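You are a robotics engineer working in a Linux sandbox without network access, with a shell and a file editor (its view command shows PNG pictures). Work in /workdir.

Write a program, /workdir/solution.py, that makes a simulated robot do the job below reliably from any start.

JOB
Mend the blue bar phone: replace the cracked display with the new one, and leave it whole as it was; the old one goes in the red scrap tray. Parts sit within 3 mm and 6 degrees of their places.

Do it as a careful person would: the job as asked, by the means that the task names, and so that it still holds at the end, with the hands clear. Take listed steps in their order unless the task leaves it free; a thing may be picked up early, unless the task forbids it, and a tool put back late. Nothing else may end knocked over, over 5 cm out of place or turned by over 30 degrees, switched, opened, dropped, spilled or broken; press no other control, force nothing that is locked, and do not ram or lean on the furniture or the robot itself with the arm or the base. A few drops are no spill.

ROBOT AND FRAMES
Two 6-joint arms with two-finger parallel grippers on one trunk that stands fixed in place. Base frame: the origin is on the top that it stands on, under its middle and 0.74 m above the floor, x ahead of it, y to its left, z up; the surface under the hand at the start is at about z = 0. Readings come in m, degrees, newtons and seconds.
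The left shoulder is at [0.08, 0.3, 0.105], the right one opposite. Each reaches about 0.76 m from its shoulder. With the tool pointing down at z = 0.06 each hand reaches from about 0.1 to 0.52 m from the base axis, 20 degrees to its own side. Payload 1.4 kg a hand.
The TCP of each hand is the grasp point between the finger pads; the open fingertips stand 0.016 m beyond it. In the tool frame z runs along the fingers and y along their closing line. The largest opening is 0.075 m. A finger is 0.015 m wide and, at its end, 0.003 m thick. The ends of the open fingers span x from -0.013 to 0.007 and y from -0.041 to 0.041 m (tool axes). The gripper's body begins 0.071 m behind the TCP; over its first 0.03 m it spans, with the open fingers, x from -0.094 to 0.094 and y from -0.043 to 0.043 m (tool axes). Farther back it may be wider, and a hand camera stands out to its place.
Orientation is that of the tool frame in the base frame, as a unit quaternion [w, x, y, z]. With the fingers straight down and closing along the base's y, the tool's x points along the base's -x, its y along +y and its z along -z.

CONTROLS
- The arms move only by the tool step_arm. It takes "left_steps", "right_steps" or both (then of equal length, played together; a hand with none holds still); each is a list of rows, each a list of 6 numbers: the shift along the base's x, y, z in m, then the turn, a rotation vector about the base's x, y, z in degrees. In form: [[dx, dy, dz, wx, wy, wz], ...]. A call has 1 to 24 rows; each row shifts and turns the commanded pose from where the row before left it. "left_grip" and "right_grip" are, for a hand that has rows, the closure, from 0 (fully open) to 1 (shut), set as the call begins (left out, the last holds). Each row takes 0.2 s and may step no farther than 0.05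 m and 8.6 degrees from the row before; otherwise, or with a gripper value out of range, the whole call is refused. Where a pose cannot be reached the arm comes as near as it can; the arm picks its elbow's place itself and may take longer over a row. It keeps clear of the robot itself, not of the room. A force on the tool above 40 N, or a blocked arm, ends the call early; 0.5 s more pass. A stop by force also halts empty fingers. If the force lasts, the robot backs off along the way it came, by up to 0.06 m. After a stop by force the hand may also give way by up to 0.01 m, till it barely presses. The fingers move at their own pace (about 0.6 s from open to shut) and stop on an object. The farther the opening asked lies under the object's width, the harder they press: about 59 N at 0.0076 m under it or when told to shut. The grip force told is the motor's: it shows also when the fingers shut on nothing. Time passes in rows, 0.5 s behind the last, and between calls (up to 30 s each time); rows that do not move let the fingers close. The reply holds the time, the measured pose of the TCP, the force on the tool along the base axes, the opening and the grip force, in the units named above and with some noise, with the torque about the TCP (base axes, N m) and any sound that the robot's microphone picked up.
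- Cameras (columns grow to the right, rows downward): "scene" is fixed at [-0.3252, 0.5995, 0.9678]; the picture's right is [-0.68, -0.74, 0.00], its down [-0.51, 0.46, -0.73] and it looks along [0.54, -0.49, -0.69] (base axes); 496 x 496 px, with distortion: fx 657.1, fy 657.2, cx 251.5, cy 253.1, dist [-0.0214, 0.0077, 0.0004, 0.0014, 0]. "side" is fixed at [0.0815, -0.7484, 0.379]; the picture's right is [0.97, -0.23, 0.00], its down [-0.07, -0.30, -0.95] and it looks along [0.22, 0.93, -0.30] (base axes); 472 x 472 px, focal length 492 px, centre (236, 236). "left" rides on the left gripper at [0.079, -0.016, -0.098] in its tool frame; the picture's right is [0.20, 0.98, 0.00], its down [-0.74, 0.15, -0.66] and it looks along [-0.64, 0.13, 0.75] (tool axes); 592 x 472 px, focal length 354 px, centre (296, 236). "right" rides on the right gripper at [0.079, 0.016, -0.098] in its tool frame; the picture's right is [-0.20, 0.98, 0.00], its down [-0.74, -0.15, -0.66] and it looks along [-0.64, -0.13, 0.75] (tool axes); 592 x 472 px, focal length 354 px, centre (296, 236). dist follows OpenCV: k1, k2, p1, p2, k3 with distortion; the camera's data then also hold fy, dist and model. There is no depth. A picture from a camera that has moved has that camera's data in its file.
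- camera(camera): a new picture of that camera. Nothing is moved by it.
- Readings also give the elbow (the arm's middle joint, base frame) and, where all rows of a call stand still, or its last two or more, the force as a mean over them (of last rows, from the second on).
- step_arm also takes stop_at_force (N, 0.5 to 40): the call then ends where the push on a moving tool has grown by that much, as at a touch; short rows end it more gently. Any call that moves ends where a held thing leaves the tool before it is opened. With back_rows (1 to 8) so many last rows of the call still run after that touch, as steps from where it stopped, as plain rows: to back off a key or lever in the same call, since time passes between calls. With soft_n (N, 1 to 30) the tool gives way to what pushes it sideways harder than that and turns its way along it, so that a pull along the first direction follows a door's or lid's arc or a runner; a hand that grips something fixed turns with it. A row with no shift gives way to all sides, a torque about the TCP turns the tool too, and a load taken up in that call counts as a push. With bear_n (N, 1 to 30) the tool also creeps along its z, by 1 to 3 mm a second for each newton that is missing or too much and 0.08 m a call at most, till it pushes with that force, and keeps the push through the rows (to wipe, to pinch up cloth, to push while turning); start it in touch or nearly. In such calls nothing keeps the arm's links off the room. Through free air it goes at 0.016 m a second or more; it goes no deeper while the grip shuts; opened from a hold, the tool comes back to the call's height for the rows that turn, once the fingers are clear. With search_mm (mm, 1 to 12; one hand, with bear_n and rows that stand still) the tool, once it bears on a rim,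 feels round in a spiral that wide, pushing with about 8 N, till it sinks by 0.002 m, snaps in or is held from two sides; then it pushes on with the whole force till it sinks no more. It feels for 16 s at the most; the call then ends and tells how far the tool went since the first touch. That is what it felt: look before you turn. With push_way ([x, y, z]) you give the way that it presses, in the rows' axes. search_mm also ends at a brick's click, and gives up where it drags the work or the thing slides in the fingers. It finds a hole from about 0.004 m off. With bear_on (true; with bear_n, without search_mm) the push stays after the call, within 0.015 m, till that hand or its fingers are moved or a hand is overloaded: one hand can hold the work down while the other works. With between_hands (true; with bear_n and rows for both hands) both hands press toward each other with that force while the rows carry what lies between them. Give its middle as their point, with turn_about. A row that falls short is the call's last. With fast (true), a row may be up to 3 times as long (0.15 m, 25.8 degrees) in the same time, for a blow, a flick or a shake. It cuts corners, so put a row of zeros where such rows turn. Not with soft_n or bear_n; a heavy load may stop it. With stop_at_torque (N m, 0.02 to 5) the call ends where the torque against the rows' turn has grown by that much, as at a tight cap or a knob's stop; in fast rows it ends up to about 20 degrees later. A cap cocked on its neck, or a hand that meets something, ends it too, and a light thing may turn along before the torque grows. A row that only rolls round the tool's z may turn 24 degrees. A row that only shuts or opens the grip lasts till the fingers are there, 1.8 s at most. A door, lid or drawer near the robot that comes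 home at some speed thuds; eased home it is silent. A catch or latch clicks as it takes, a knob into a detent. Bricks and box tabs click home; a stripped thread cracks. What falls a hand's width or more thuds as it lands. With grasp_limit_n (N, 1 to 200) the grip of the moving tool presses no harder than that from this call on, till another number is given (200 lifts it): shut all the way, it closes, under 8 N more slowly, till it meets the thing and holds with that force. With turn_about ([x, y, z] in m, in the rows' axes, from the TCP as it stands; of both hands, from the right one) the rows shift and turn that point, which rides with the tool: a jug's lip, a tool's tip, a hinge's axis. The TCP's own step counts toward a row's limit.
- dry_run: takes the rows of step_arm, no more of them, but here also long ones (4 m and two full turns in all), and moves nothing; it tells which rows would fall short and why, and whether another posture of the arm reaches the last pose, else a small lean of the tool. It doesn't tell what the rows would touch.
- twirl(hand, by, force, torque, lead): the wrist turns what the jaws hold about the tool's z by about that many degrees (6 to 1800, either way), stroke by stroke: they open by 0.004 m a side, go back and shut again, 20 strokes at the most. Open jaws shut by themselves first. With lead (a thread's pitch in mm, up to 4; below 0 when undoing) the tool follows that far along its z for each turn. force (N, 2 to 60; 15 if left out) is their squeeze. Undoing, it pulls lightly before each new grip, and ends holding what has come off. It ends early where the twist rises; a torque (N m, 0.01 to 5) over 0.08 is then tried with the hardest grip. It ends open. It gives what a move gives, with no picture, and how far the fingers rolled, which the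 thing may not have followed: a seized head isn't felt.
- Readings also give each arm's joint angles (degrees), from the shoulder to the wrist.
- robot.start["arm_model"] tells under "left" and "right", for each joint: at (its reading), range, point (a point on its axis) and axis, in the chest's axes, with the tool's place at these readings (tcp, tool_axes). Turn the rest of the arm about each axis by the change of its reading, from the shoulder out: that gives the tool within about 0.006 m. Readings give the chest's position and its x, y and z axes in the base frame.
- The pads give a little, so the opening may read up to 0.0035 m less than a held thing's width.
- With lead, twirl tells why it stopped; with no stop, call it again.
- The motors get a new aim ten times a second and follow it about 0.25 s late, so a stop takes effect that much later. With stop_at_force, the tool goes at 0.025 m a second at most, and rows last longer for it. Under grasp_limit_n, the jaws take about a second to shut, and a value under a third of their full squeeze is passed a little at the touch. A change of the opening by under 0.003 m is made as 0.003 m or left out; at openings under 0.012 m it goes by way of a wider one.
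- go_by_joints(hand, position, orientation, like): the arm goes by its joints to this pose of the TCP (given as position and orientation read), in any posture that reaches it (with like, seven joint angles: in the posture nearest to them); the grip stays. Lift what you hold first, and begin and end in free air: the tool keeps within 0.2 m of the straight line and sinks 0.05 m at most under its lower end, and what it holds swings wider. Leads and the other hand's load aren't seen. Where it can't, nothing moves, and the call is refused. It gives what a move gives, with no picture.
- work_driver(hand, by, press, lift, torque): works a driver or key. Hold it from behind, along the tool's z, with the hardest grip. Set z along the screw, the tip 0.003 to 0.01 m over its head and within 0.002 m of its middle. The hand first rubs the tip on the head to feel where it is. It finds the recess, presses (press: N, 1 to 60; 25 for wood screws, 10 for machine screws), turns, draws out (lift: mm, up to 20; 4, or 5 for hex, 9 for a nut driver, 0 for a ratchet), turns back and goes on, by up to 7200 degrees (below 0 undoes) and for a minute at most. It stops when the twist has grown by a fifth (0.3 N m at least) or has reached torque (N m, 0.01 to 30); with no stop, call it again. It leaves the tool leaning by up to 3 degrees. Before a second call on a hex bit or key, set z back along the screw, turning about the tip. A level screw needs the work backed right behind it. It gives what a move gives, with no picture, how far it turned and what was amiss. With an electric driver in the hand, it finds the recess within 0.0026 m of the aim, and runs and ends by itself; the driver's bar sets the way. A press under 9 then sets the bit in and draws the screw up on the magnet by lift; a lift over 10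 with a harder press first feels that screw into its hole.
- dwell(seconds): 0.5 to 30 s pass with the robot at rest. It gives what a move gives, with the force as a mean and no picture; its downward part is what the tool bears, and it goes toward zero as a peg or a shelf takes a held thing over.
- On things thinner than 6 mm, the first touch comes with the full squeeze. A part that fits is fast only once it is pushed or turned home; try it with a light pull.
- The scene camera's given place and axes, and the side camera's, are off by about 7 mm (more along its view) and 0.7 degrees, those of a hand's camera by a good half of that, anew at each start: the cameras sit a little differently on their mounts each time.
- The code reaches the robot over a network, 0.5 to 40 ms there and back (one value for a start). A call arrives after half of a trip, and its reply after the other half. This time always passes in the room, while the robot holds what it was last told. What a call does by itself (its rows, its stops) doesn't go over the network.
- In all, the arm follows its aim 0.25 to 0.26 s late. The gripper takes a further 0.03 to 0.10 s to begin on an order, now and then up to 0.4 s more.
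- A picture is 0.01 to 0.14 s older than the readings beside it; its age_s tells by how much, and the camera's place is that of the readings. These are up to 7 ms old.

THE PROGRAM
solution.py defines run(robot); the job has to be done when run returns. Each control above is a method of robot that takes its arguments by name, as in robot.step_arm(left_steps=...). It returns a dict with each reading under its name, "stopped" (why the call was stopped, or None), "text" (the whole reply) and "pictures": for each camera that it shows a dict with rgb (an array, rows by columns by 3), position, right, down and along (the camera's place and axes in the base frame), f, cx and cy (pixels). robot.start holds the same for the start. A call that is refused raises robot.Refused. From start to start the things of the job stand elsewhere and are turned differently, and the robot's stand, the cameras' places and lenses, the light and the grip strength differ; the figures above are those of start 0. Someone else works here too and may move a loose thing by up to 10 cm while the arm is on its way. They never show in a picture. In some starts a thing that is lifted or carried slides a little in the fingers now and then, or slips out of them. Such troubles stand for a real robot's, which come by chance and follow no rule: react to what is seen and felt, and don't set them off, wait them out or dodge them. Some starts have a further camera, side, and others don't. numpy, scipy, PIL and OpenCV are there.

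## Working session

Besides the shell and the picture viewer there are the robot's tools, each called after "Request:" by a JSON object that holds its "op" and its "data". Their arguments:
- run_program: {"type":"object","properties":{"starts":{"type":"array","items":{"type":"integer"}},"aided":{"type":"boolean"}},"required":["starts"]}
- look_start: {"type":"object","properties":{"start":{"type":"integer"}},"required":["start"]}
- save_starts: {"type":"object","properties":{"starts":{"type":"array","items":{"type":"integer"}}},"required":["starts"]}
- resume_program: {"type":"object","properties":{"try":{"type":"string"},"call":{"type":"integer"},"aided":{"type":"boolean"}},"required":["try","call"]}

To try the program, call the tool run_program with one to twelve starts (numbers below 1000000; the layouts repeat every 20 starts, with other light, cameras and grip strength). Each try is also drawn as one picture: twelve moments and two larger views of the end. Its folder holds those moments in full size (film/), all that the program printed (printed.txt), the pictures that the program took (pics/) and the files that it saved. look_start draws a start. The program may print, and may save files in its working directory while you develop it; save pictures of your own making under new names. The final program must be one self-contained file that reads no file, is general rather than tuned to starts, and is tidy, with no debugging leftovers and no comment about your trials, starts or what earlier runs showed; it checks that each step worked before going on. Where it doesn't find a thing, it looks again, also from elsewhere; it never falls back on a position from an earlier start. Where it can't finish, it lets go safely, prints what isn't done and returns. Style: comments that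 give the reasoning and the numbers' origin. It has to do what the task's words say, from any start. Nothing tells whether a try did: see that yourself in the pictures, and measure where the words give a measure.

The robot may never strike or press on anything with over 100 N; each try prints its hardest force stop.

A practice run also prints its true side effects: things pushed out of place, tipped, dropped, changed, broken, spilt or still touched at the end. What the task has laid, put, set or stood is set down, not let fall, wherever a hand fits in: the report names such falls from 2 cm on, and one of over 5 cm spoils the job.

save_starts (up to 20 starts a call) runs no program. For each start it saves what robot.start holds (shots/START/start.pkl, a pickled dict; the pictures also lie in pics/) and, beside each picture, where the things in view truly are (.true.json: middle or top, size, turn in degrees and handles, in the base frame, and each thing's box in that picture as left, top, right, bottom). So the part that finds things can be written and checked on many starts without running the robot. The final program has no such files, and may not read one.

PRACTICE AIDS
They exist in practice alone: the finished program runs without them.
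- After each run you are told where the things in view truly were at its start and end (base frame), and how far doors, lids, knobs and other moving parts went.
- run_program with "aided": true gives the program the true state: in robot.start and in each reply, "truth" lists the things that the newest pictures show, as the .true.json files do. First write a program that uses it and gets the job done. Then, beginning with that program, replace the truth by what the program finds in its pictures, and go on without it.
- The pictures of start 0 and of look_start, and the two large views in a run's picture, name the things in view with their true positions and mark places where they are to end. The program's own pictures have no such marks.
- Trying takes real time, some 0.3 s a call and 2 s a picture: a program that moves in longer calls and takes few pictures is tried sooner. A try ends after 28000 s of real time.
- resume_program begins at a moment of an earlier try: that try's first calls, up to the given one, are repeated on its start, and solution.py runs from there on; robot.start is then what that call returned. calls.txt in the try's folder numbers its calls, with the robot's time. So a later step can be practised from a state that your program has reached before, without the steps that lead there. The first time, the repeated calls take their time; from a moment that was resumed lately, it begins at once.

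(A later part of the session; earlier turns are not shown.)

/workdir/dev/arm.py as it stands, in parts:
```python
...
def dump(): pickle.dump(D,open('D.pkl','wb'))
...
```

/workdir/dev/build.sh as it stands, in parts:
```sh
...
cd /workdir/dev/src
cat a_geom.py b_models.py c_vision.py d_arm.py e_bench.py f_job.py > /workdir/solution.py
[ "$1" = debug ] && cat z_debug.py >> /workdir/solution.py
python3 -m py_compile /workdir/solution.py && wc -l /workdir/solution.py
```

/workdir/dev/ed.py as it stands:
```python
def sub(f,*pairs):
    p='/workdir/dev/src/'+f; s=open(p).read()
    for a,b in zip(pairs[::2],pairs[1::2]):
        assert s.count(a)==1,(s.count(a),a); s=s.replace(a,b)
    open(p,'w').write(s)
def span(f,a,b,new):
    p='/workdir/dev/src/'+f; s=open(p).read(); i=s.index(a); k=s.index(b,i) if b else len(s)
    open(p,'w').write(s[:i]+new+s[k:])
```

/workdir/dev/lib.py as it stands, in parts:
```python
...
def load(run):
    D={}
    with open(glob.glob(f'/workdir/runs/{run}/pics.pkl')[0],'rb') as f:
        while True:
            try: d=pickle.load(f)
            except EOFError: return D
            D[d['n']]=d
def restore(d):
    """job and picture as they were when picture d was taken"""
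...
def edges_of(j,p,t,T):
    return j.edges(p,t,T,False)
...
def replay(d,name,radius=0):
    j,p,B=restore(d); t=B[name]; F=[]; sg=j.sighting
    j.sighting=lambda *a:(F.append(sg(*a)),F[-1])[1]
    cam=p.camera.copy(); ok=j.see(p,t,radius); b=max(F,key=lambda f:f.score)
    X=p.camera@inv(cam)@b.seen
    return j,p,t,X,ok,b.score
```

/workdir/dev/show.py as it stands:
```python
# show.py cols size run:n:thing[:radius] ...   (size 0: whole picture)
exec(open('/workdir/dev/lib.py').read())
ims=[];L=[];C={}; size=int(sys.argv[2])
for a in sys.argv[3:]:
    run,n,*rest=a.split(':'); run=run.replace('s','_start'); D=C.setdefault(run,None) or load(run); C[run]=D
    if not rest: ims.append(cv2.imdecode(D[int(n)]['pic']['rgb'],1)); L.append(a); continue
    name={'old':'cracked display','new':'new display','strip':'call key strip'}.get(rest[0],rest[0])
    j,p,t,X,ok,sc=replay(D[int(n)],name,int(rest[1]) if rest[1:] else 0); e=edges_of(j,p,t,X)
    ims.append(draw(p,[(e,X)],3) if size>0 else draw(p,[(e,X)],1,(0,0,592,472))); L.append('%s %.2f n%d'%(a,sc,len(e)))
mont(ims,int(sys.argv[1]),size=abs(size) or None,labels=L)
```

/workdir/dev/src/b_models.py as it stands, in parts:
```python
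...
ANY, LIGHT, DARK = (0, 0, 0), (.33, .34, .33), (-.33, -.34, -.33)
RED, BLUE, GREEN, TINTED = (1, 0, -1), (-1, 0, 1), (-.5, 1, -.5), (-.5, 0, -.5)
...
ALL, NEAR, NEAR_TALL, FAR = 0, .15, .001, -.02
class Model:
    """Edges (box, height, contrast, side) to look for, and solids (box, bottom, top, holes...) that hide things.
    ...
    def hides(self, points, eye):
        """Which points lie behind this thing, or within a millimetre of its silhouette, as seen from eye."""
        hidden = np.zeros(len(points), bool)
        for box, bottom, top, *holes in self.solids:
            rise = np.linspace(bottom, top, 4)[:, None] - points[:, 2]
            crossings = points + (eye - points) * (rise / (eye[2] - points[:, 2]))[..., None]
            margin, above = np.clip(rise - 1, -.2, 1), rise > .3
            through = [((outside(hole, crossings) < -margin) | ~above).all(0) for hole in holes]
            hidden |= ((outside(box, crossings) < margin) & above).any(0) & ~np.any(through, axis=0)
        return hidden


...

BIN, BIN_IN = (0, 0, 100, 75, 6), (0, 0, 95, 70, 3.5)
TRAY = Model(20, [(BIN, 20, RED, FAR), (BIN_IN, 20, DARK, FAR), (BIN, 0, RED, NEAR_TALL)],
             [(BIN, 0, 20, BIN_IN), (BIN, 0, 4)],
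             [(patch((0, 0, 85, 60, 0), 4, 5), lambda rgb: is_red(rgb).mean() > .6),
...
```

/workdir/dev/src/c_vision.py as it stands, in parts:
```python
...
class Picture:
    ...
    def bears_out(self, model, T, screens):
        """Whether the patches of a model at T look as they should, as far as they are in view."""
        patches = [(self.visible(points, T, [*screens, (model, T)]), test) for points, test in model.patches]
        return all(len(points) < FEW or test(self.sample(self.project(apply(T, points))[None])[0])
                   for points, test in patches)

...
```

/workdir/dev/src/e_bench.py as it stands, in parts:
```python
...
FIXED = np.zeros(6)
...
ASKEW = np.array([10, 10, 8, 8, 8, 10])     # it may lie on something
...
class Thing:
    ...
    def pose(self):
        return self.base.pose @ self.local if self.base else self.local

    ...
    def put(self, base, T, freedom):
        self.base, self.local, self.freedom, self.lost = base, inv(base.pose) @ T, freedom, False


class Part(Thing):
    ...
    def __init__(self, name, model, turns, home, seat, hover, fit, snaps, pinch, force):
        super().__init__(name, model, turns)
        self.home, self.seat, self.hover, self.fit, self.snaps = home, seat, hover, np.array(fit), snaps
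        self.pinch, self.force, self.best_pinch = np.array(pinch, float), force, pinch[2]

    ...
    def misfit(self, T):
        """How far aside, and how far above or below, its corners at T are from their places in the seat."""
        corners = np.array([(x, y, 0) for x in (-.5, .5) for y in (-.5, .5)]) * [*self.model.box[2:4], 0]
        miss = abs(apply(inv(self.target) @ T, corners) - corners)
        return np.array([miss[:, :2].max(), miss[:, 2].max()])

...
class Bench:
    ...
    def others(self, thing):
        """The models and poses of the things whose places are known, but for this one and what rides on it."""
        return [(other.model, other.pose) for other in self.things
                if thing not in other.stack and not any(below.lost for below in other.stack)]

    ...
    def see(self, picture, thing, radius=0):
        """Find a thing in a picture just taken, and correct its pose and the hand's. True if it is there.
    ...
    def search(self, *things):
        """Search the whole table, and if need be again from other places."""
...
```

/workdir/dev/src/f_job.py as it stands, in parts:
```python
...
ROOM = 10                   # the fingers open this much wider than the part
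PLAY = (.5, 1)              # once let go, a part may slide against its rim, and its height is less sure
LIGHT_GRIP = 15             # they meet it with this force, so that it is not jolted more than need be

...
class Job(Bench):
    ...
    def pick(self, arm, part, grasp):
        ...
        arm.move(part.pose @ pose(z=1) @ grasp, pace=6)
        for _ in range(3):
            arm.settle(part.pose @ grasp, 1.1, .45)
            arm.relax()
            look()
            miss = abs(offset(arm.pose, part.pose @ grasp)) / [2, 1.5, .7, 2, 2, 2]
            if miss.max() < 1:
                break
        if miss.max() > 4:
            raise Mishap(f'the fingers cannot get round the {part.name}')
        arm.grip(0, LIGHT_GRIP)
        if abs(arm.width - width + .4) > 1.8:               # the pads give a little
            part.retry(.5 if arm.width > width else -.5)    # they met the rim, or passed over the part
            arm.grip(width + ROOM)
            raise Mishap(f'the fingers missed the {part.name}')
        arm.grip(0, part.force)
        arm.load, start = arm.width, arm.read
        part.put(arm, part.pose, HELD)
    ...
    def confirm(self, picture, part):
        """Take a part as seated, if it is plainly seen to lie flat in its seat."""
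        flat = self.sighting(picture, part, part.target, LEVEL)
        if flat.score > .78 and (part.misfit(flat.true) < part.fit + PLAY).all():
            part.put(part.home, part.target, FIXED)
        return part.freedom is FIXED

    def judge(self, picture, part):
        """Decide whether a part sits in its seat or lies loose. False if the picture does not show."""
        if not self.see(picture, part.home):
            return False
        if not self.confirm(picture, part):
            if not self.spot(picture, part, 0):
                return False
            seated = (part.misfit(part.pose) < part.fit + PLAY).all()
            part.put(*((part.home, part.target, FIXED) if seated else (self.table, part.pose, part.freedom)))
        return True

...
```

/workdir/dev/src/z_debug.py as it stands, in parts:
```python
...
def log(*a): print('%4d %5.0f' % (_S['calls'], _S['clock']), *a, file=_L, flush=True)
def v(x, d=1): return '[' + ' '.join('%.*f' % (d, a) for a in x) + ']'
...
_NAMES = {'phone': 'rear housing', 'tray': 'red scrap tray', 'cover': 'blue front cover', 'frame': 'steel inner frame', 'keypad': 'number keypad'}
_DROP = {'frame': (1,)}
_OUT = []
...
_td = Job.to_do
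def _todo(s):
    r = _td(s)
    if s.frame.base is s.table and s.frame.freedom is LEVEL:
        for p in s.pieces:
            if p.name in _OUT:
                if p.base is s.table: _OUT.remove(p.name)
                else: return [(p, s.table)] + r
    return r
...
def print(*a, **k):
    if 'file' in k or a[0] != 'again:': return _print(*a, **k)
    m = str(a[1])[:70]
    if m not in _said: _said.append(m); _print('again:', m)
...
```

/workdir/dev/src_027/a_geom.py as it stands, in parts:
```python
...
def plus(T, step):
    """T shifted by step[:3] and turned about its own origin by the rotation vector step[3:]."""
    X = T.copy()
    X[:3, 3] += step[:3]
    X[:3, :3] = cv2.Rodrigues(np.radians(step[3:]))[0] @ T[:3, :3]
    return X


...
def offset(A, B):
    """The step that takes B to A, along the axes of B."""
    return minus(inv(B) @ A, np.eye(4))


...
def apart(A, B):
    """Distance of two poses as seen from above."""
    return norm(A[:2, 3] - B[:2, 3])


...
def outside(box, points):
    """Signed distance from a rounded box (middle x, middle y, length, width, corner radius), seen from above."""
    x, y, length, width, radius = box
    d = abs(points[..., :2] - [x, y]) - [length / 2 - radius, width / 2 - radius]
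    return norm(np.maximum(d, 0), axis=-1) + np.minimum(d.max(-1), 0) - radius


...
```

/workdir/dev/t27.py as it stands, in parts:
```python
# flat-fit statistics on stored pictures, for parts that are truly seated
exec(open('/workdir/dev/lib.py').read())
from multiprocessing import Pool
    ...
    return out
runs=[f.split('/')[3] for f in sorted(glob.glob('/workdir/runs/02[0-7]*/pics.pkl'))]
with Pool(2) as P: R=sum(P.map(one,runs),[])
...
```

View /tmp/m.png

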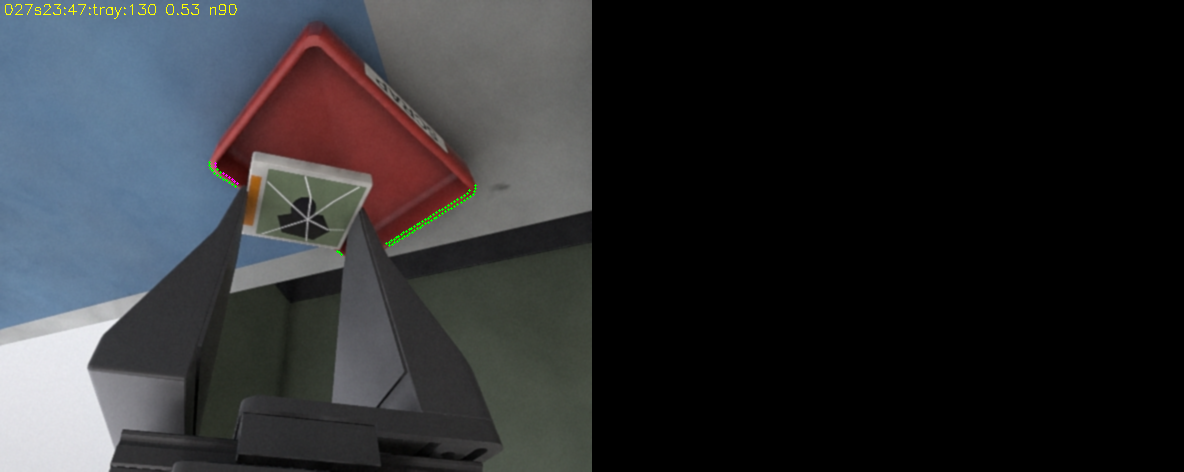

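```bash
cd /workdir/dev; cat > t28.py <<'E'
exec(open('/workdir/dev/lib.py').read())
from multiprocessing import Pool
def one(run):
    out=[]; D=load(run)
    for n,d in D.items():
        if d['side']=='scene' or d['state']['tray'][3]: continue
        j,p,B=restore(d)
        if apart(p.arm.pose,j.tray.pose)>70 or p.arm.pose[2,3]>110: continue
        j,p,t,X,ok,sc=replay(d,'tray'); out.append((run,n,sc,len(edges_of(j,p,t,X))))
    return out
runs=[f.split('/')[3] for f in sorted(glob.glob('/workdir/runs/02[0-7]*/pics.pkl'))]
with Pool(2) as P: R=sum(P.map(one,runs),[])
print(len(R),np.percentile([r[2] for r in R],[0,5,20,50]).round(2).tolist(),np.percentile([r[3] for r in R],[0,5,20,50])); print([(r[0],r[1],round(r[2],2),r[3]) for r in R if r[2]<.8])
E
python3 t28.py; python3 - <<'E'
exec(open('/workdir/dev/ed.py').read())
sub('b_models.py',"BIN, BIN_IN = (0, 0, 100, 75, 6), (0, 0, 95, 70, 3.5)","BIN, BIN_WALL, BIN_IN = (0, 0, 100, 75, 6), (0, 0, 98, 73, 5), (0, 0, 95, 70, 3.5)","[(BIN, 0, 20, BIN_IN), (BIN, 0, 4)]","[(BIN_WALL, 0, 20, BIN_IN), (BIN_WALL, 0, 4)]")
E
python3 t28.py; python3 - <<'E'
import pickle
R=pickle.load(open('/tmp/t27.pkl','rb'))
for r in R:
    if r[3]>.78 and r[4]>1.05: print(r[0],r[1],r[2],*['%.2f'%x for x in r[3:9]],r[9])
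E
```

```text
36 [0.43, 0.55, 0.75, 0.9] [ 72.   92.8 150.  204.5]
[('020_start28', 49, np.float64(0.69), 137), ('021_start27', 35, np.float64(0.68), 146), ('021_start27', 36, np.float64(0.78), 238), ('021_start33', 36, np.float64(0.73), 187), ('021_start33', 37, np.float64(0.8), 269), ('023_start28', 48, np.float64(0.75), 150), ('025_start28', 43, np.float64(0.79), 146), ('026_start22', 33, np.float64(0.62), 92), ('026_start22', 34, np.float64(0.45), 72), ('026_start22', 35, np.float64(0.58), 93), ('027_start23', 47, np.float64(0.43), 102)]
36 [0.38, 0.55, 0.8, 0.88] [ 73.  93. 222. 244.]
[('021_start27', 35, np.float64(0.73), 141), ('021_start33', 36, np.float64(0.74), 240), ('021_start33', 37, np.float64(0.8), 272), ('025_start14', 36, np.float64(0.38), 208), ('026_start22', 33, np.float64(0.62), 93), ('026_start22', 34, np.float64(0.45), 73), ('026_start22', 35, np.float64(0.58), 93), ('027_start23', 47, np.float64(0.8), 188)]
020_start21 56 keypad 0.96 1.52 -1.49 -0.68 0.07 18.90 table
020_start21 64 earpiece 0.96 1.08 -0.54 -0.22 3.10 18.03 table
020_start28 68 new display 0.81 1.12 0.62 0.09 1.42 35.91 phone
026_start18 27 earpiece 1.00 1.07 -0.84 0.10 1.35 18.50 phone
026_start19 27 earpiece 1.00 1.05 -0.81 0.05 1.41 18.35 phone
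026_start19 83 keypad 1.00 1.70 1.06 -1.61 0.26 73.96 table
026_start19 84 keypad 1.00 1.23 0.58 -1.14 0.26 31.29 table
026_start19 85 keypad 0.92 1.19 0.69 -1.13 0.19 18.11 table
026_start19 91 keypad 0.97 1.06 -0.12 -1.06 -0.01 57.56 table
026_start19 97 earpiece 1.00 1.63 -1.60 -0.50 0.16 36.47 table
026_start19 111 keypad 0.99 1.48 -1.22 0.24 -0.70 24.34 table
026_start19 155 call key strip 0.91 1.06 -1.01 -0.18 0.11 27.58 table
026_start19 166 keypad 1.00 1.62 -0.44 -1.44 0.56 84.33 table
026_start19 167 keypad 0.99 1.91 -0.43 -1.73 0.54 80.73 table
026_start19 169 call key strip 0.90 1.17 -0.71 -0.37 1.24 21.25 table
026_start19 170 keypad 0.79 1.08 -0.75 -0.65 0.89 18.95 table
026_start19 170 call key strip 0.88 1.22 -0.67 -0.35 1.49 18.95 table
026_start19 178 keypad 0.98 1.05 0.37 -0.90 0.45 33.30 table
026_start19 179 call key strip 0.88 1.95 -1.87 0.59 -0.21 24.06 table
026_start19 180 call key strip 0.99 2.80 -2.58 0.62 -0.60 21.45 table
026_start19 181 call key strip 0.94 1.95 -1.91 0.75 -0.12 23.86 table
026_start19 220 keypad 1.00 3.47 3.44 0.34 0.06 80.61 table
026_start23 29 keypad 1.00 1.49 -0.46 1.10 -1.16 73.16 phone
026_start23 30 keypad 0.99 1.43 -0.20 1.06 -1.14 30.71 phone
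026_start23 31 keypad 0.96 1.45 -0.30 1.04 -1.23 18.17 phone
026_start23 36 keypad 0.99 1.98 -0.00 1.92 -0.19 67.68 phone
026_start23 36 call key strip 0.85 4.47 2.52 2.32 -5.26 67.68 phone
026_start23 37 earpiece 1.00 1.48 1.46 -0.20 -0.14 29.10 phone
026_start23 38 keypad 0.97 1.82 -0.61 1.71 -0.32 17.47 phone
026_start23 38 earpiece 1.00 2.23 2.19 -0.22 -0.26 17.47 phone
027_start19 54 earpiece 0.85 1.17 -0.79 -0.33 -2.21 28.96 table
027_start22 54 keypad 0.99 1.24 -0.28 -1.15 0.27 81.01 table
027_start22 56 keypad 0.88 1.08 -0.19 -1.01 0.21 30.72 table
027_start22 74 call key strip 0.91 1.11 1.08 -0.02 0.08 56.96 table
```

```bash
cd /workdir/dev; python3 show.py 3 -590 025s14:36:tray 021s27:35:tray 021s33:36:tray 026s22:33:tray 027s23:47:tray 021s33:37:tray
```

```text
(no output)
```

View /tmp/m.png

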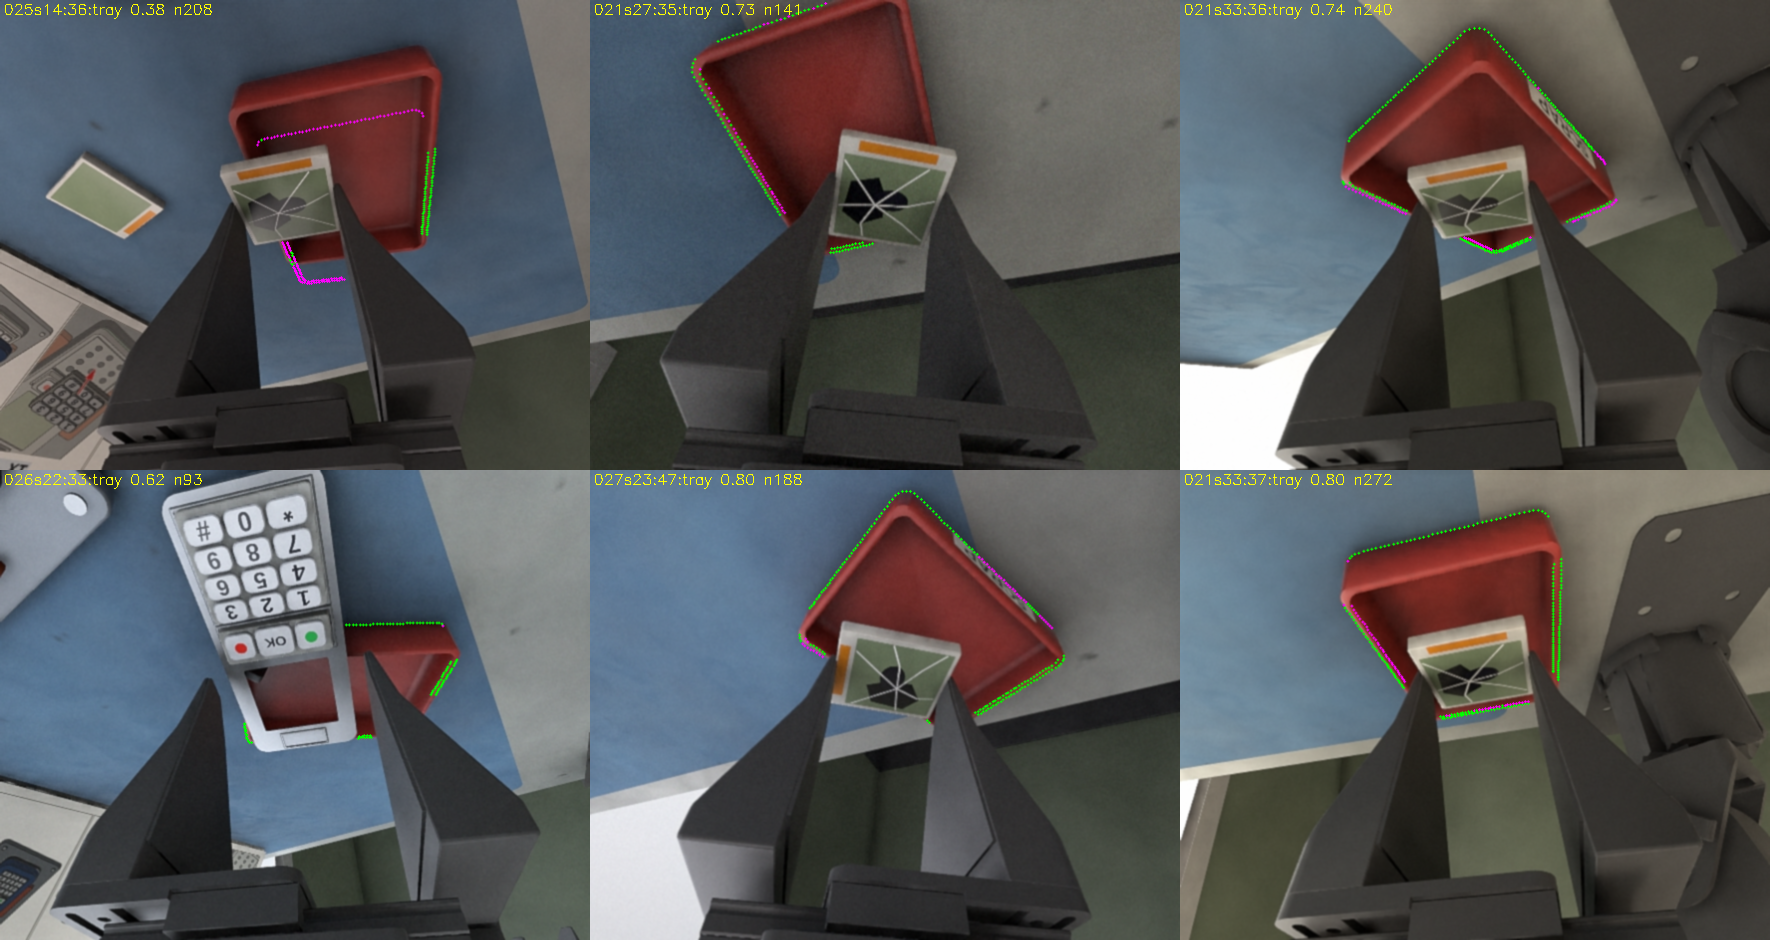

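```bash
cd /workdir/dev; cat > t29.py <<'E'
exec(open('/workdir/dev/lib.py').read())
from multiprocessing import Pool
def pics(run):
    out=[]
    for n,d in load(run).items():
        if d['side']=='scene' or d['state']['tray'][3] or run.startswith('026_start22'): continue
        T=plus(d['read'],d['error'])
        if apart(T,d['state']['tray'][0])<70 and T[2,3]<110: out.append((run,n,d))
    return out
runs=[f.split('/')[3] for f in sorted(glob.glob('/workdir/runs/0[12]*/pics.pkl'))]
if not os.path.exists('/tmp/traypics.pkl'): pickle.dump(sum(map(pics,runs[12:]),[]),open('/tmp/traypics.pkl','wb'))
S=pickle.load(open('/tmp/traypics.pkl','rb'))
def test(v):
    global TRAY
    z,g,inner=v
    top=(0,0,100,75,6); foot=(0,0,100-g,75-g,6)
    TRAY=Model(20,[(top,z,RED,FAR),(foot,0,RED,NEAR_TALL)]+[(BIN_IN,inner,DARK,FAR)]*(inner>0),[((0,0,98-g,73-g,5),0,z,BIN_IN),((0,0,98-g,73-g,5),0,4)],TRAY.patches,is_red)
    R=[]
    for run,n,d in S:
        j,p,t,X,ok,sc=replay(d,'tray',130); R.append(sc)
    return v,np.percentile(R,[0,5,20,50]).round(2).tolist(),S[int(np.argmin(R))][:2]
with Pool(2) as P:
    for r in P.map(test,[(20,0,20),(20,0,0),(19.3,0,0),(19.3,1,0),(19.3,0,19),(19.3,-1,0)]): print(r)
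E
time python3 t29.py
```

```text
((20, 0, 20), [0.28, 0.74, 0.82, 0.9], ('025_start14', 36))
((20, 0, 0), [0.78, 0.82, 0.89, 0.97], ('027_start23', 47))
((19.3, 0, 0), [0.4, 0.81, 0.91, 0.97], ('025_start14', 36))
((19.3, 1, 0), [0.39, 0.76, 0.92, 0.98], ('025_start14', 36))
((19.3, 0, 19), [0.33, 0.73, 0.8, 0.84], ('025_start14', 36))
((19.3, -1, 0), [0.4, 0.77, 0.87, 0.96], ('025_start14', 36))
real	0m45.723s
user	1m20.034s
sys	0m0.757s
```

```bash
cd /workdir/dev; python3 - <<'E'
exec(open('/workdir/dev/ed.py').read())
sub('b_models.py',"[(BIN, 20, RED, FAR), (BIN_IN, 20, DARK, FAR), (BIN, 0, RED, NEAR_TALL)]","[(BIN, 19.5, RED, FAR), (BIN, 0, RED, NEAR_TALL)]")
E
grep -A1 -B1 '#36 see' /workdir/runs/025_start14/log.txt | cut -c1-150; cat > /tmp/t.py <<'E'
exec(open('/workdir/dev/lib.py').read())
d=load('025_start14')[36]
j,p,B=restore(d); t=j.tray; sg=j.sighting
def f(pic,thing,guess,fr,start=None):
    r=sg(pic,thing,guess,fr,start); print(offset(guess,t.pose)[[0,1,2,5]],'->',offset(r.seen,t.pose),'%.2f'%r.score, p.bears_out(t.model,r.seen,j.others(t))); return r
j.sighting=f; j.see(p,t,130)
E
python3 /tmp/t.py | head -20
```

```text
 149   238    route strayed 2.0 [-1.9 0.2 -0.7 -0.1 -0.2 0.2]
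 150   238    #36 see cracked ok 1.00/0.00/1 in hand [-1.6 -0.2 -19.2 -0.6 10.6 0.2]
 150   238    #36 see tray ok 0.91/0.28/29 (275 154 0.0 y64 t0.0) derr [2.7 -1.7 -1.8 -1.7 -2.4 0.2] true(283 151 0 y156 t0)
 152   242    nudge [0.9 1.1 3.7 0.6 1.7 0.2] cmd [-3.9 1.9 0.3 0.0 0.3 0.2]
[ 0.  0.  0. -0.] -> [ 2.4 -1.6  2.1  1.6 -0.9  0.5] 0.26 False
[ 3.2 23.5  0.  -0. ] -> [ 4.  25.2  0.5  1.7 -2.6  0.6] 0.00 False
[12.6 24.9 -5.  -4. ] -> [10.8 25.8 -2.2  1.2  0.2 -0.9] 0.00 False
[-0.8 21.5  5.  -4. ] -> [ 1.5 24.3  3.8  3.  -0.4  1.2] 0.00 False
[-14.9  22.7   0.   -8. ] -> [-20.8  23.5   0.3  -0.    0.6  -8.4] 0.10 True
[ 7.9 24.2 -5.  -0. ] -> [ 6.5 25.6 -0.2  2.5 -1.4  1. ] 0.00 False
[-21.6  22.7   5.   -8. ] -> [-24.5  23.7   3.4   0.    0.7  -7.7] 0.15 True
[ 7.4 -8.   0.  12. ] -> [  5.9 -11.8   1.1   0.5  -0.4   6.6] 0.11 False
[-10.2  23.4  -5.   -8. ] -> [-15.2  24.2  -4.5   0.    0.2  -7.5] 0.08 True
[26.6 27.   5.  12. ] -> [29.4 27.   4.2  0.1 -0.   7.1] 0.17 False
[ 6.1 -5.3  0.   4. ] -> [ 5.6 -2.9  0.8  1.  -0.4  6. ] 0.18 False
[15.5 -7.3 -5.  12. ] -> [15.6 -7.1 -5.2  0.5 -0.  12.7] 0.08 False
[28.  24.3  5.  12. ] -> [27.  24.8  4.2  0.   0.3 11.8] 0.15 False
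[ 3.2 26.9  0.   0. ] -> [ 3.  27.7  1.9  2.2 -1.8  0.8] 0.85 True
[ 22.3 -17.3   0.  -75. ] -> [ 20.7 -18.8   1.    0.3  -0.1 -79.8] 0.08 False
[ -0.  102.6   0.    0. ] -> [  0.  101.8  -0.1  -0.1  -0.    1.6] 0.36 False
[  0.8 -14.8   0.   -7.5] -> [  2.6 -16.4   1.6   1.9  -0.9   0.6] 0.28 False
[-0.7 23.4  0.   1.1] -> [ 3.  27.7  1.9  2.2 -1.8  0.8] 0.85 True
[-0.7 23.4  0.   1.1] -> [ 3.  27.6  1.9  2.2 -1.8  0.8] 0.86 True
[-0.7 23.4  0.   1.1] -> [ 1.6 27.1  3.7  2.9 -0.7  1.2] 0.96 True
```

```bash
cd /workdir/dev; cat > t30.py <<'E'
# regression: replay 'see' for the things the run looked at; usage t30.py tag [runs glob]
exec(open('/workdir/dev/lib.py').read())
import re
from multiprocessing import Pool
N={'cracked':'cracked display','new dis':'new display','call ke':'call key strip','earpiec':'earpiece'}
def one(run):
    D=load(run); out={}; last=None
    for l in open(f'/workdir/runs/{run}/log.txt'):
        m=re.search(r'#(\d+) see (.*?) (ok|NO) ([-\d.]+)',l)
        if not m: continue
        n,name=int(m[1]),N.get(m[2],m[2])
        if n not in D or (run,n,name) in out: continue
        if n!=last: j,p,B=restore(D[n]); last=n; F=[]; sg=j.sighting; j.sighting=lambda *a,sg=sg,F=F:(F.append(sg(*a)),F[-1])[1]
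        F.clear(); ok=j.see(p,B[name],130 if name=='tray' else 0); out[run,n,name]=max(f.score for f in F),B[name].pose,float(m[4])
    return out
runs=[f.split('/')[3] for f in sorted(glob.glob('/workdir/runs/%s/pics.pkl'%(sys.argv[2] if sys.argv[2:] else '025*')))]
R={}
with Pool(2) as P:
    for r in P.map(one,runs,1): R.update(r)
pickle.dump(R,open('/tmp/reg_%s.pkl'%sys.argv[1],'wb'))
for name in sorted({k[2] for k in R}):
    A=np.array([(v[0],v[2]) for k,v in R.items() if k[2]==name]); print(name,len(A),np.percentile(A[:,0],[0,10,50]).round(2).tolist(),'was',np.percentile(A[:,1],[0,10,50]).round(2).tolist())
print([(k,round(float(v[0]),2),v[2]) for k,v in R.items() if v[0]<v[2]-.1 and v[0]<.8])
E
python3 - <<'E'
exec(open('/workdir/dev/ed.py').read())
sub('b_models.py',"rise = np.linspace(bottom, top, 4)[:, None] - points[:, 2]","rise = np.maximum(np.linspace(bottom, top, 4)[:, None] - points[:, 2], 0)",
"""            margin, above = np.clip(rise - 1, -.2, 1), rise > .3
            through = [((outside(hole, crossings) < -margin) | ~above).all(0) for hole in holes]
            hidden |= ((outside(box, crossings) < margin) & above).any(0) & ~np.any(through, axis=0)
""","""            margin = np.clip(rise - 1, -.2, 1)
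            through = [(outside(hole, crossings) < -margin).all(0) for hole in holes]
            hidden |= ((outside(box, crossings) < margin) & (rise > .3)).any(0) & ~np.any(through, axis=0)
""")
sub('f_job.py',"""PLAY = (.5, 1)              # once let go, a part may slide against its rim, and its height is less sure
""","","(part.misfit(flat.true) < part.fit + PLAY)","(part.misfit(flat.true) < part.play)","(part.misfit(part.pose) < part.fit + PLAY)","(part.misfit(part.pose) < part.play)")
sub('e_bench.py',"""        self.pinch, self.force, self.best_pinch""","""        # Once let go it may slide against its rim, which with the error of a picture makes up to 1.3 mm.
        self.play = np.maximum(self.fit + [.25, 1], 1.3)
        self.pinch, self.force, self.best_pinch""")
E
time python3 t30.py a; sed -i 's/\[(20,0,20),(20,0,0),.*\]):/[(19.5,0,0),(19.5,.6,0)]):/' t29.py; python3 t29.py
```

```text
call key strip 1 [0.92, 0.92, 0.92] was [0.92, 0.92, 0.92]
cover 47 [0.87, 0.89, 0.95] was [0.87, 0.9, 0.95]
cracked display 29 [0.84, 0.95, 0.98] was [0.84, 0.95, 0.98]
frame 52 [0.88, 0.92, 0.97] was [0.89, 0.92, 0.97]
keypad 1 [0.99, 0.99, 0.99] was [0.99, 0.99, 0.99]
new display 50 [0.78, 0.91, 0.98] was [0.78, 0.92, 0.98]
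phone 96 [0.83, 0.92, 0.97] was [0.82, 0.89, 0.94]
tray 12 [0.96, 0.97, 0.98] was [0.79, 0.89, 0.96]
[]
((19.5, 0, 0), [0.78, 0.82, 0.91, 0.98], ('027_start23', 47))
((19.5, 0.6, 0), [0.79, 0.86, 0.93, 0.98], ('027_start23', 47))
real	0m54.928s
user	1m24.303s
sys	0m0.523s
```

```bash
cd /workdir/dev; python3 - <<'E'
exec(open('/workdir/dev/ed.py').read())
sub('f_job.py',"""        if miss.max() > 4:
""","""        if (miss > [3, 3, 4, 3, 3, 3]).any():
""")
sub('z_debug.py',"_DROP = {'frame': (1,)}","_DROP = {}\n_RIM = ['earpiece', 'call key strip', 'keypad']",
"""    r = _td(s)
""","""    if _RIM and s.frame.base is s.phone and s.new.base is s.phone and s.frame.freedom is FIXED:
        p = next(p for p in s.pieces if p.name == _RIM[0]); g = _S['rng']
        if not hasattr(p, '_seat'):
            if p.freedom is FIXED:
                p._seat = p.seat; p.put(s.table, p.pose, ASKEW); p.seat = p.seat @ pose(g.uniform(-1, 1) * (p.name != 'call key strip'), g.choice([-1, 1]) * g.uniform(1.7, 3), .5, g.uniform(-3, 3)); log('RIM', p.name, v(offset(p.seat, p._seat)))
        elif p.base is s.frame:
            p.seat = p._seat; _RIM.pop(0); log('RIM done')
    r = _td(s)
""")
E
./build.sh debug
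```

```text
1520 /workdir/solution.py
```

Request:
{"op": "run_program", "data": {"starts": [38,39,42,43], "aided": true}}

```text
start 38: the program ran to its end; ended at 1221 s after 2243 calls; force stops 0; side effects: none; picture: runs/036_start38/film.png
truly, at the start (base frame, m): new display middle [0.188, -0.002, 0.003], turned 120.0 degrees; earpiece middle [0.258, -0.13, 0.025], turned -90.0 degrees; call key strip middle [0.2, -0.13, 0.026], turned -90.0 degrees; number keypad middle [0.17, -0.13, 0.026], turned -90.0 degrees; rear housing middle [0.206, -0.13, 0.014], turned -90.0 degrees; steel inner frame middle [0.206, -0.13, 0.02], turned -90.0 degrees; blue front cover middle [0.206, -0.13, 0.023], turned -90.0 degrees; cracked display middle [0.23, -0.13, 0.019], turned -90.0 degrees; scrap tray top [0.138, 0.172, 0.004], turned -56.0 degrees; bar phone leaflet middle [0.411, -0.085, 0.133], turned -95.0 degrees; red scrap tray middle [0.138, 0.172, 0.01], turned -56.0 degrees; screen press leaflet middle [0.469, -0.545, 0.133], turned -90.0 degrees; gold phone body middle [0.146, -0.53, 0.004], turned -90.0 degrees; red pressure plate middle [0.301, -0.57, 0.017], turned 0.0 degrees; new white screen middle [0.146, -0.62, 0.015], turned -90.0 degrees; screen rest middle [0.146, -0.62, 0.007], turned -90.0 degrees
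truly, at the end (base frame, m): new display middle [0.231, -0.13, 0.019], turned -90.0 degrees; call key strip middle [0.199, -0.128, 0.026], turned -89.0 degrees; number keypad middle [0.171, -0.132, 0.026], turned -89.0 degrees; rear housing middle [0.206, -0.13, 0.014], turned -90.0 degrees; steel inner frame middle [0.206, -0.13, 0.02], turned -90.0 degrees; blue front cover middle [0.193, 0.078, 0.006], turned -60.0 degrees; cracked display middle [0.138, 0.17, 0.007], turned 154.0 degrees; scrap tray top [0.138, 0.172, 0.004], turned -56.0 degrees; gold phone body middle [0.146, -0.53, 0.004], turned -90.0 degrees; red pressure plate middle [0.301, -0.57, 0.017], turned 0.0 degrees; new white screen middle [0.146, -0.62, 0.015], turned -90.0 degrees; red scrap tray middle [0.138, 0.172, 0.01], turned -56.0 degrees; screen rest middle [0.146, -0.62, 0.007], turned -90.0 degrees; screen press leaflet middle [0.469, -0.545, 0.133], turned -90.0 degrees; bar phone leaflet middle [0.425, -0.094, 0.133], turned -92.0 degrees
again: the earpiece is not where it was
again: the call key strip does not go in
again: the keypad does not go in
again: the keypad is not where it was
again: the frame is not where it was
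stopped: too many steps went wrong
not done: keypad to frame, call key strip to frame, earpiece to frame, cover to phone
while withdrawing: the hands cannot bring the keypad to the table
calls 2243 pics 200 clock 1221 cpu 173 real 1942

start 39: the program ran to its end; ended at 1000 s after 897 calls; force stops 0; side effects: none; picture: runs/036_start39/film.png
truly, at the start (base frame, m): new display middle [0.263, 0.101, 0.003], turned 112.0 degrees; call key strip middle [0.25, -0.08, 0.026], turned -90.0 degrees; number keypad middle [0.22, -0.08, 0.026], turned -90.0 degrees; rear housing middle [0.256, -0.08, 0.014], turned -90.0 degrees; steel inner frame middle [0.256, -0.08, 0.02], turned -90.0 degrees; blue front cover middle [0.256, -0.08, 0.023], turned -90.0 degrees; cracked display middle [0.28, -0.08, 0.019], turned -90.0 degrees; scrap tray top [0.276, 0.221, 0.004], turned -93.0 degrees; red scrap tray middle [0.276, 0.221, 0.01], turned -93.0 degrees; bar phone leaflet middle [0.474, 0.185, 0.133], turned -92.0 degrees; screen press leaflet middle [0.519, -0.495, 0.133], turned -90.0 degrees; red pressure plate middle [0.351, -0.52, 0.017], turned 0.0 degrees
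truly, at the end (base frame, m): new display middle [0.28, -0.08, 0.019], turned -90.0 degrees; earpiece middle [0.308, -0.078, 0.025], turned -89.0 degrees; call key strip middle [0.248, -0.082, 0.027], turned -91.0 degrees; number keypad middle [0.22, -0.08, 0.026], turned -90.0 degrees; rear housing middle [0.256, -0.08, 0.014], turned -90.0 degrees; steel inner frame middle [0.256, -0.08, 0.02], turned -90.0 degrees; blue front cover middle [0.26, -0.183, 0.006], turned -90.0 degrees; cracked display middle [0.277, 0.222, 0.007], turned -93.0 degrees; scrap tray top [0.276, 0.221, 0.004], turned -93.0 degrees; gold phone body middle [0.196, -0.48, 0.004], turned -90.0 degrees; new white screen middle [0.196, -0.57, 0.015], turned -90.0 degrees; screen rest middle [0.196, -0.57, 0.007], turned -90.0 degrees; red scrap tray middle [0.276, 0.221, 0.01], turned -93.0 degrees; red pressure plate middle [0.351, -0.52, 0.017], turned 0.0 degrees; screen press leaflet middle [0.519, -0.495, 0.133], turned -90.0 degrees; bar phone leaflet middle [0.474, 0.185, 0.133], turned -92.0 degrees
again: the keypad does not go in
stopped: the hands cannot bring the call key strip to the frame
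not done: call key strip to frame, earpiece to frame, cover to phone
while withdrawing: the hands cannot bring the call key strip to the table
calls 897 pics 131 clock 1000 cpu 107 real 1225

start 42: the program ran to its end; ended at 471 s after 389 calls; force stops 0; side effects: none; picture: runs/036_start42/film.png
truly, at the start (base frame, m): new display middle [0.46, -0.168, 0.003], turned -133.0 degrees; call key strip middle [0.3, -0.13, 0.026], turned -90.0 degrees; number keypad middle [0.27, -0.13, 0.026], turned -90.0 degrees; rear housing middle [0.306, -0.13, 0.014], turned -90.0 degrees; steel inner frame middle [0.306, -0.13, 0.02], turned -90.0 degrees; blue front cover middle [0.306, -0.13, 0.023], turned -90.0 degrees; cracked display middle [0.33, -0.13, 0.019], turned -90.0 degrees; scrap tray top [0.221, 0.041, 0.004], turned 144.0 degrees; bar phone leaflet middle [0.561, 0.095, 0.133], turned -92.0 degrees; red pressure plate middle [0.401, -0.57, 0.017], turned 0.0 degrees; screen press leaflet middle [0.569, -0.545, 0.133], turned -90.0 degrees; gold phone body middle [0.246, -0.53, 0.004], turned -90.0 degrees; red scrap tray middle [0.221, 0.041, 0.01], turned 144.0 degrees; new white screen middle [0.246, -0.62, 0.015], turned -90.0 degrees; screen rest middle [0.246, -0.62, 0.007], turned -90.0 degrees
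truly, at the end (base frame, m): new display middle [0.331, -0.13, 0.019], turned -90.0 degrees; call key strip middle [0.3, -0.13, 0.026], turned -90.0 degrees; number keypad middle [0.27, -0.13, 0.026], turned -90.0 degrees; rear housing middle [0.306, -0.13, 0.014], turned -90.0 degrees; steel inner frame middle [0.306, -0.13, 0.02], turned -90.0 degrees; blue front cover middle [0.319, 0.0, 0.006], turned -30.0 degrees; cracked display middle [0.222, 0.041, 0.007], turned -36.0 degrees; scrap tray top [0.221, 0.041, 0.004], turned 144.0 degrees; gold phone body middle [0.246, -0.53, 0.004], turned -90.0 degrees; new white screen middle [0.246, -0.62, 0.015], turned -90.0 degrees; screen rest middle [0.246, -0.62, 0.007], turned -90.0 degrees; red pressure plate middle [0.401, -0.57, 0.017], turned 0.0 degrees; red scrap tray middle [0.221, 0.041, 0.01], turned 144.0 degrees; screen press leaflet middle [0.569, -0.545, 0.133], turned -90.0 degrees
again: the fingers cannot get round the new display
stopped: the hands cannot bring the earpiece to the frame
not done: earpiece to frame, cover to phone
while withdrawing: the hands cannot bring the earpiece to the table
calls 389 pics 70 clock 471 cpu 69 real 619

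start 43: the program ran to its end; ended at 1828 s after 2005 calls; force stops 0; side effects: none; picture: runs/036_start43/film.png
truly, at the start (base frame, m): new display middle [0.35, -0.199, 0.003], turned 95.0 degrees; call key strip middle [0.35, -0.08, 0.026], turned -90.0 degrees; number keypad middle [0.32, -0.08, 0.026], turned -90.0 degrees; rear housing middle [0.356, -0.08, 0.014], turned -90.0 degrees; steel inner frame middle [0.356, -0.08, 0.02], turned -90.0 degrees; blue front cover middle [0.356, -0.08, 0.023], turned -90.0 degrees; cracked display middle [0.38, -0.08, 0.019], turned -90.0 degrees; scrap tray top [0.231, 0.332, 0.004], turned -65.0 degrees; red scrap tray middle [0.231, 0.332, 0.01], turned -65.0 degrees; gold phone body middle [0.296, -0.48, 0.004], turned -90.0 degrees; red pressure plate middle [0.451, -0.52, 0.017], turned 0.0 degrees; bar phone leaflet middle [0.581, 0.095, 0.133], turned -89.0 degrees; screen press leaflet middle [0.619, -0.495, 0.133], turned -90.0 degrees; new white screen middle [0.296, -0.57, 0.015], turned -90.0 degrees; screen rest middle [0.296, -0.57, 0.007], turned -90.0 degrees
truly, at the end (base frame, m): new display middle [0.38, -0.08, 0.019], turned -90.0 degrees; earpiece middle [0.408, -0.082, 0.025], turned -85.0 degrees; call key strip middle [0.353, -0.082, 0.027], turned -91.0 degrees; number keypad middle [0.192, -0.126, 0.003], turned -39.0 degrees; rear housing middle [0.356, -0.08, 0.014], turned -90.0 degrees; steel inner frame middle [0.356, -0.08, 0.02], turned -90.0 degrees; blue front cover middle [0.24, -0.214, 0.006], turned -90.0 degrees; cracked display middle [0.232, 0.336, 0.007], turned 25.0 degrees; scrap tray top [0.231, 0.332, 0.004], turned -65.0 degrees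; red scrap tray middle [0.231, 0.332, 0.01], turned -65.0 degrees; gold phone body middle [0.296, -0.48, 0.004], turned -90.0 degrees; new white screen middle [0.296, -0.57, 0.015], turned -90.0 degrees; screen rest middle [0.296, -0.57, 0.007], turned -90.0 degrees; red pressure plate middle [0.451, -0.52, 0.017], turned 0.0 degrees; screen press leaflet middle [0.619, -0.495, 0.133], turned -90.0 degrees
again: the fingers missed the earpiece
again: the earpiece is not where it was
again: the call key strip does not go in
again: the frame is not where it was
again: the keypad is not where it was
again: the keypad does not go in
again: nothing was touched
again: the right arm: stopped in row 5 (right hand): the held thing left the 
again: the right arm fell short
stopped: too many steps went wrong
not done: keypad to frame, call key strip to frame, earpiece to frame, cover to phone
while withdrawing: the right arm fell short
calls 2005 pics 184 clock 1828 cpu 158 real 2205
```

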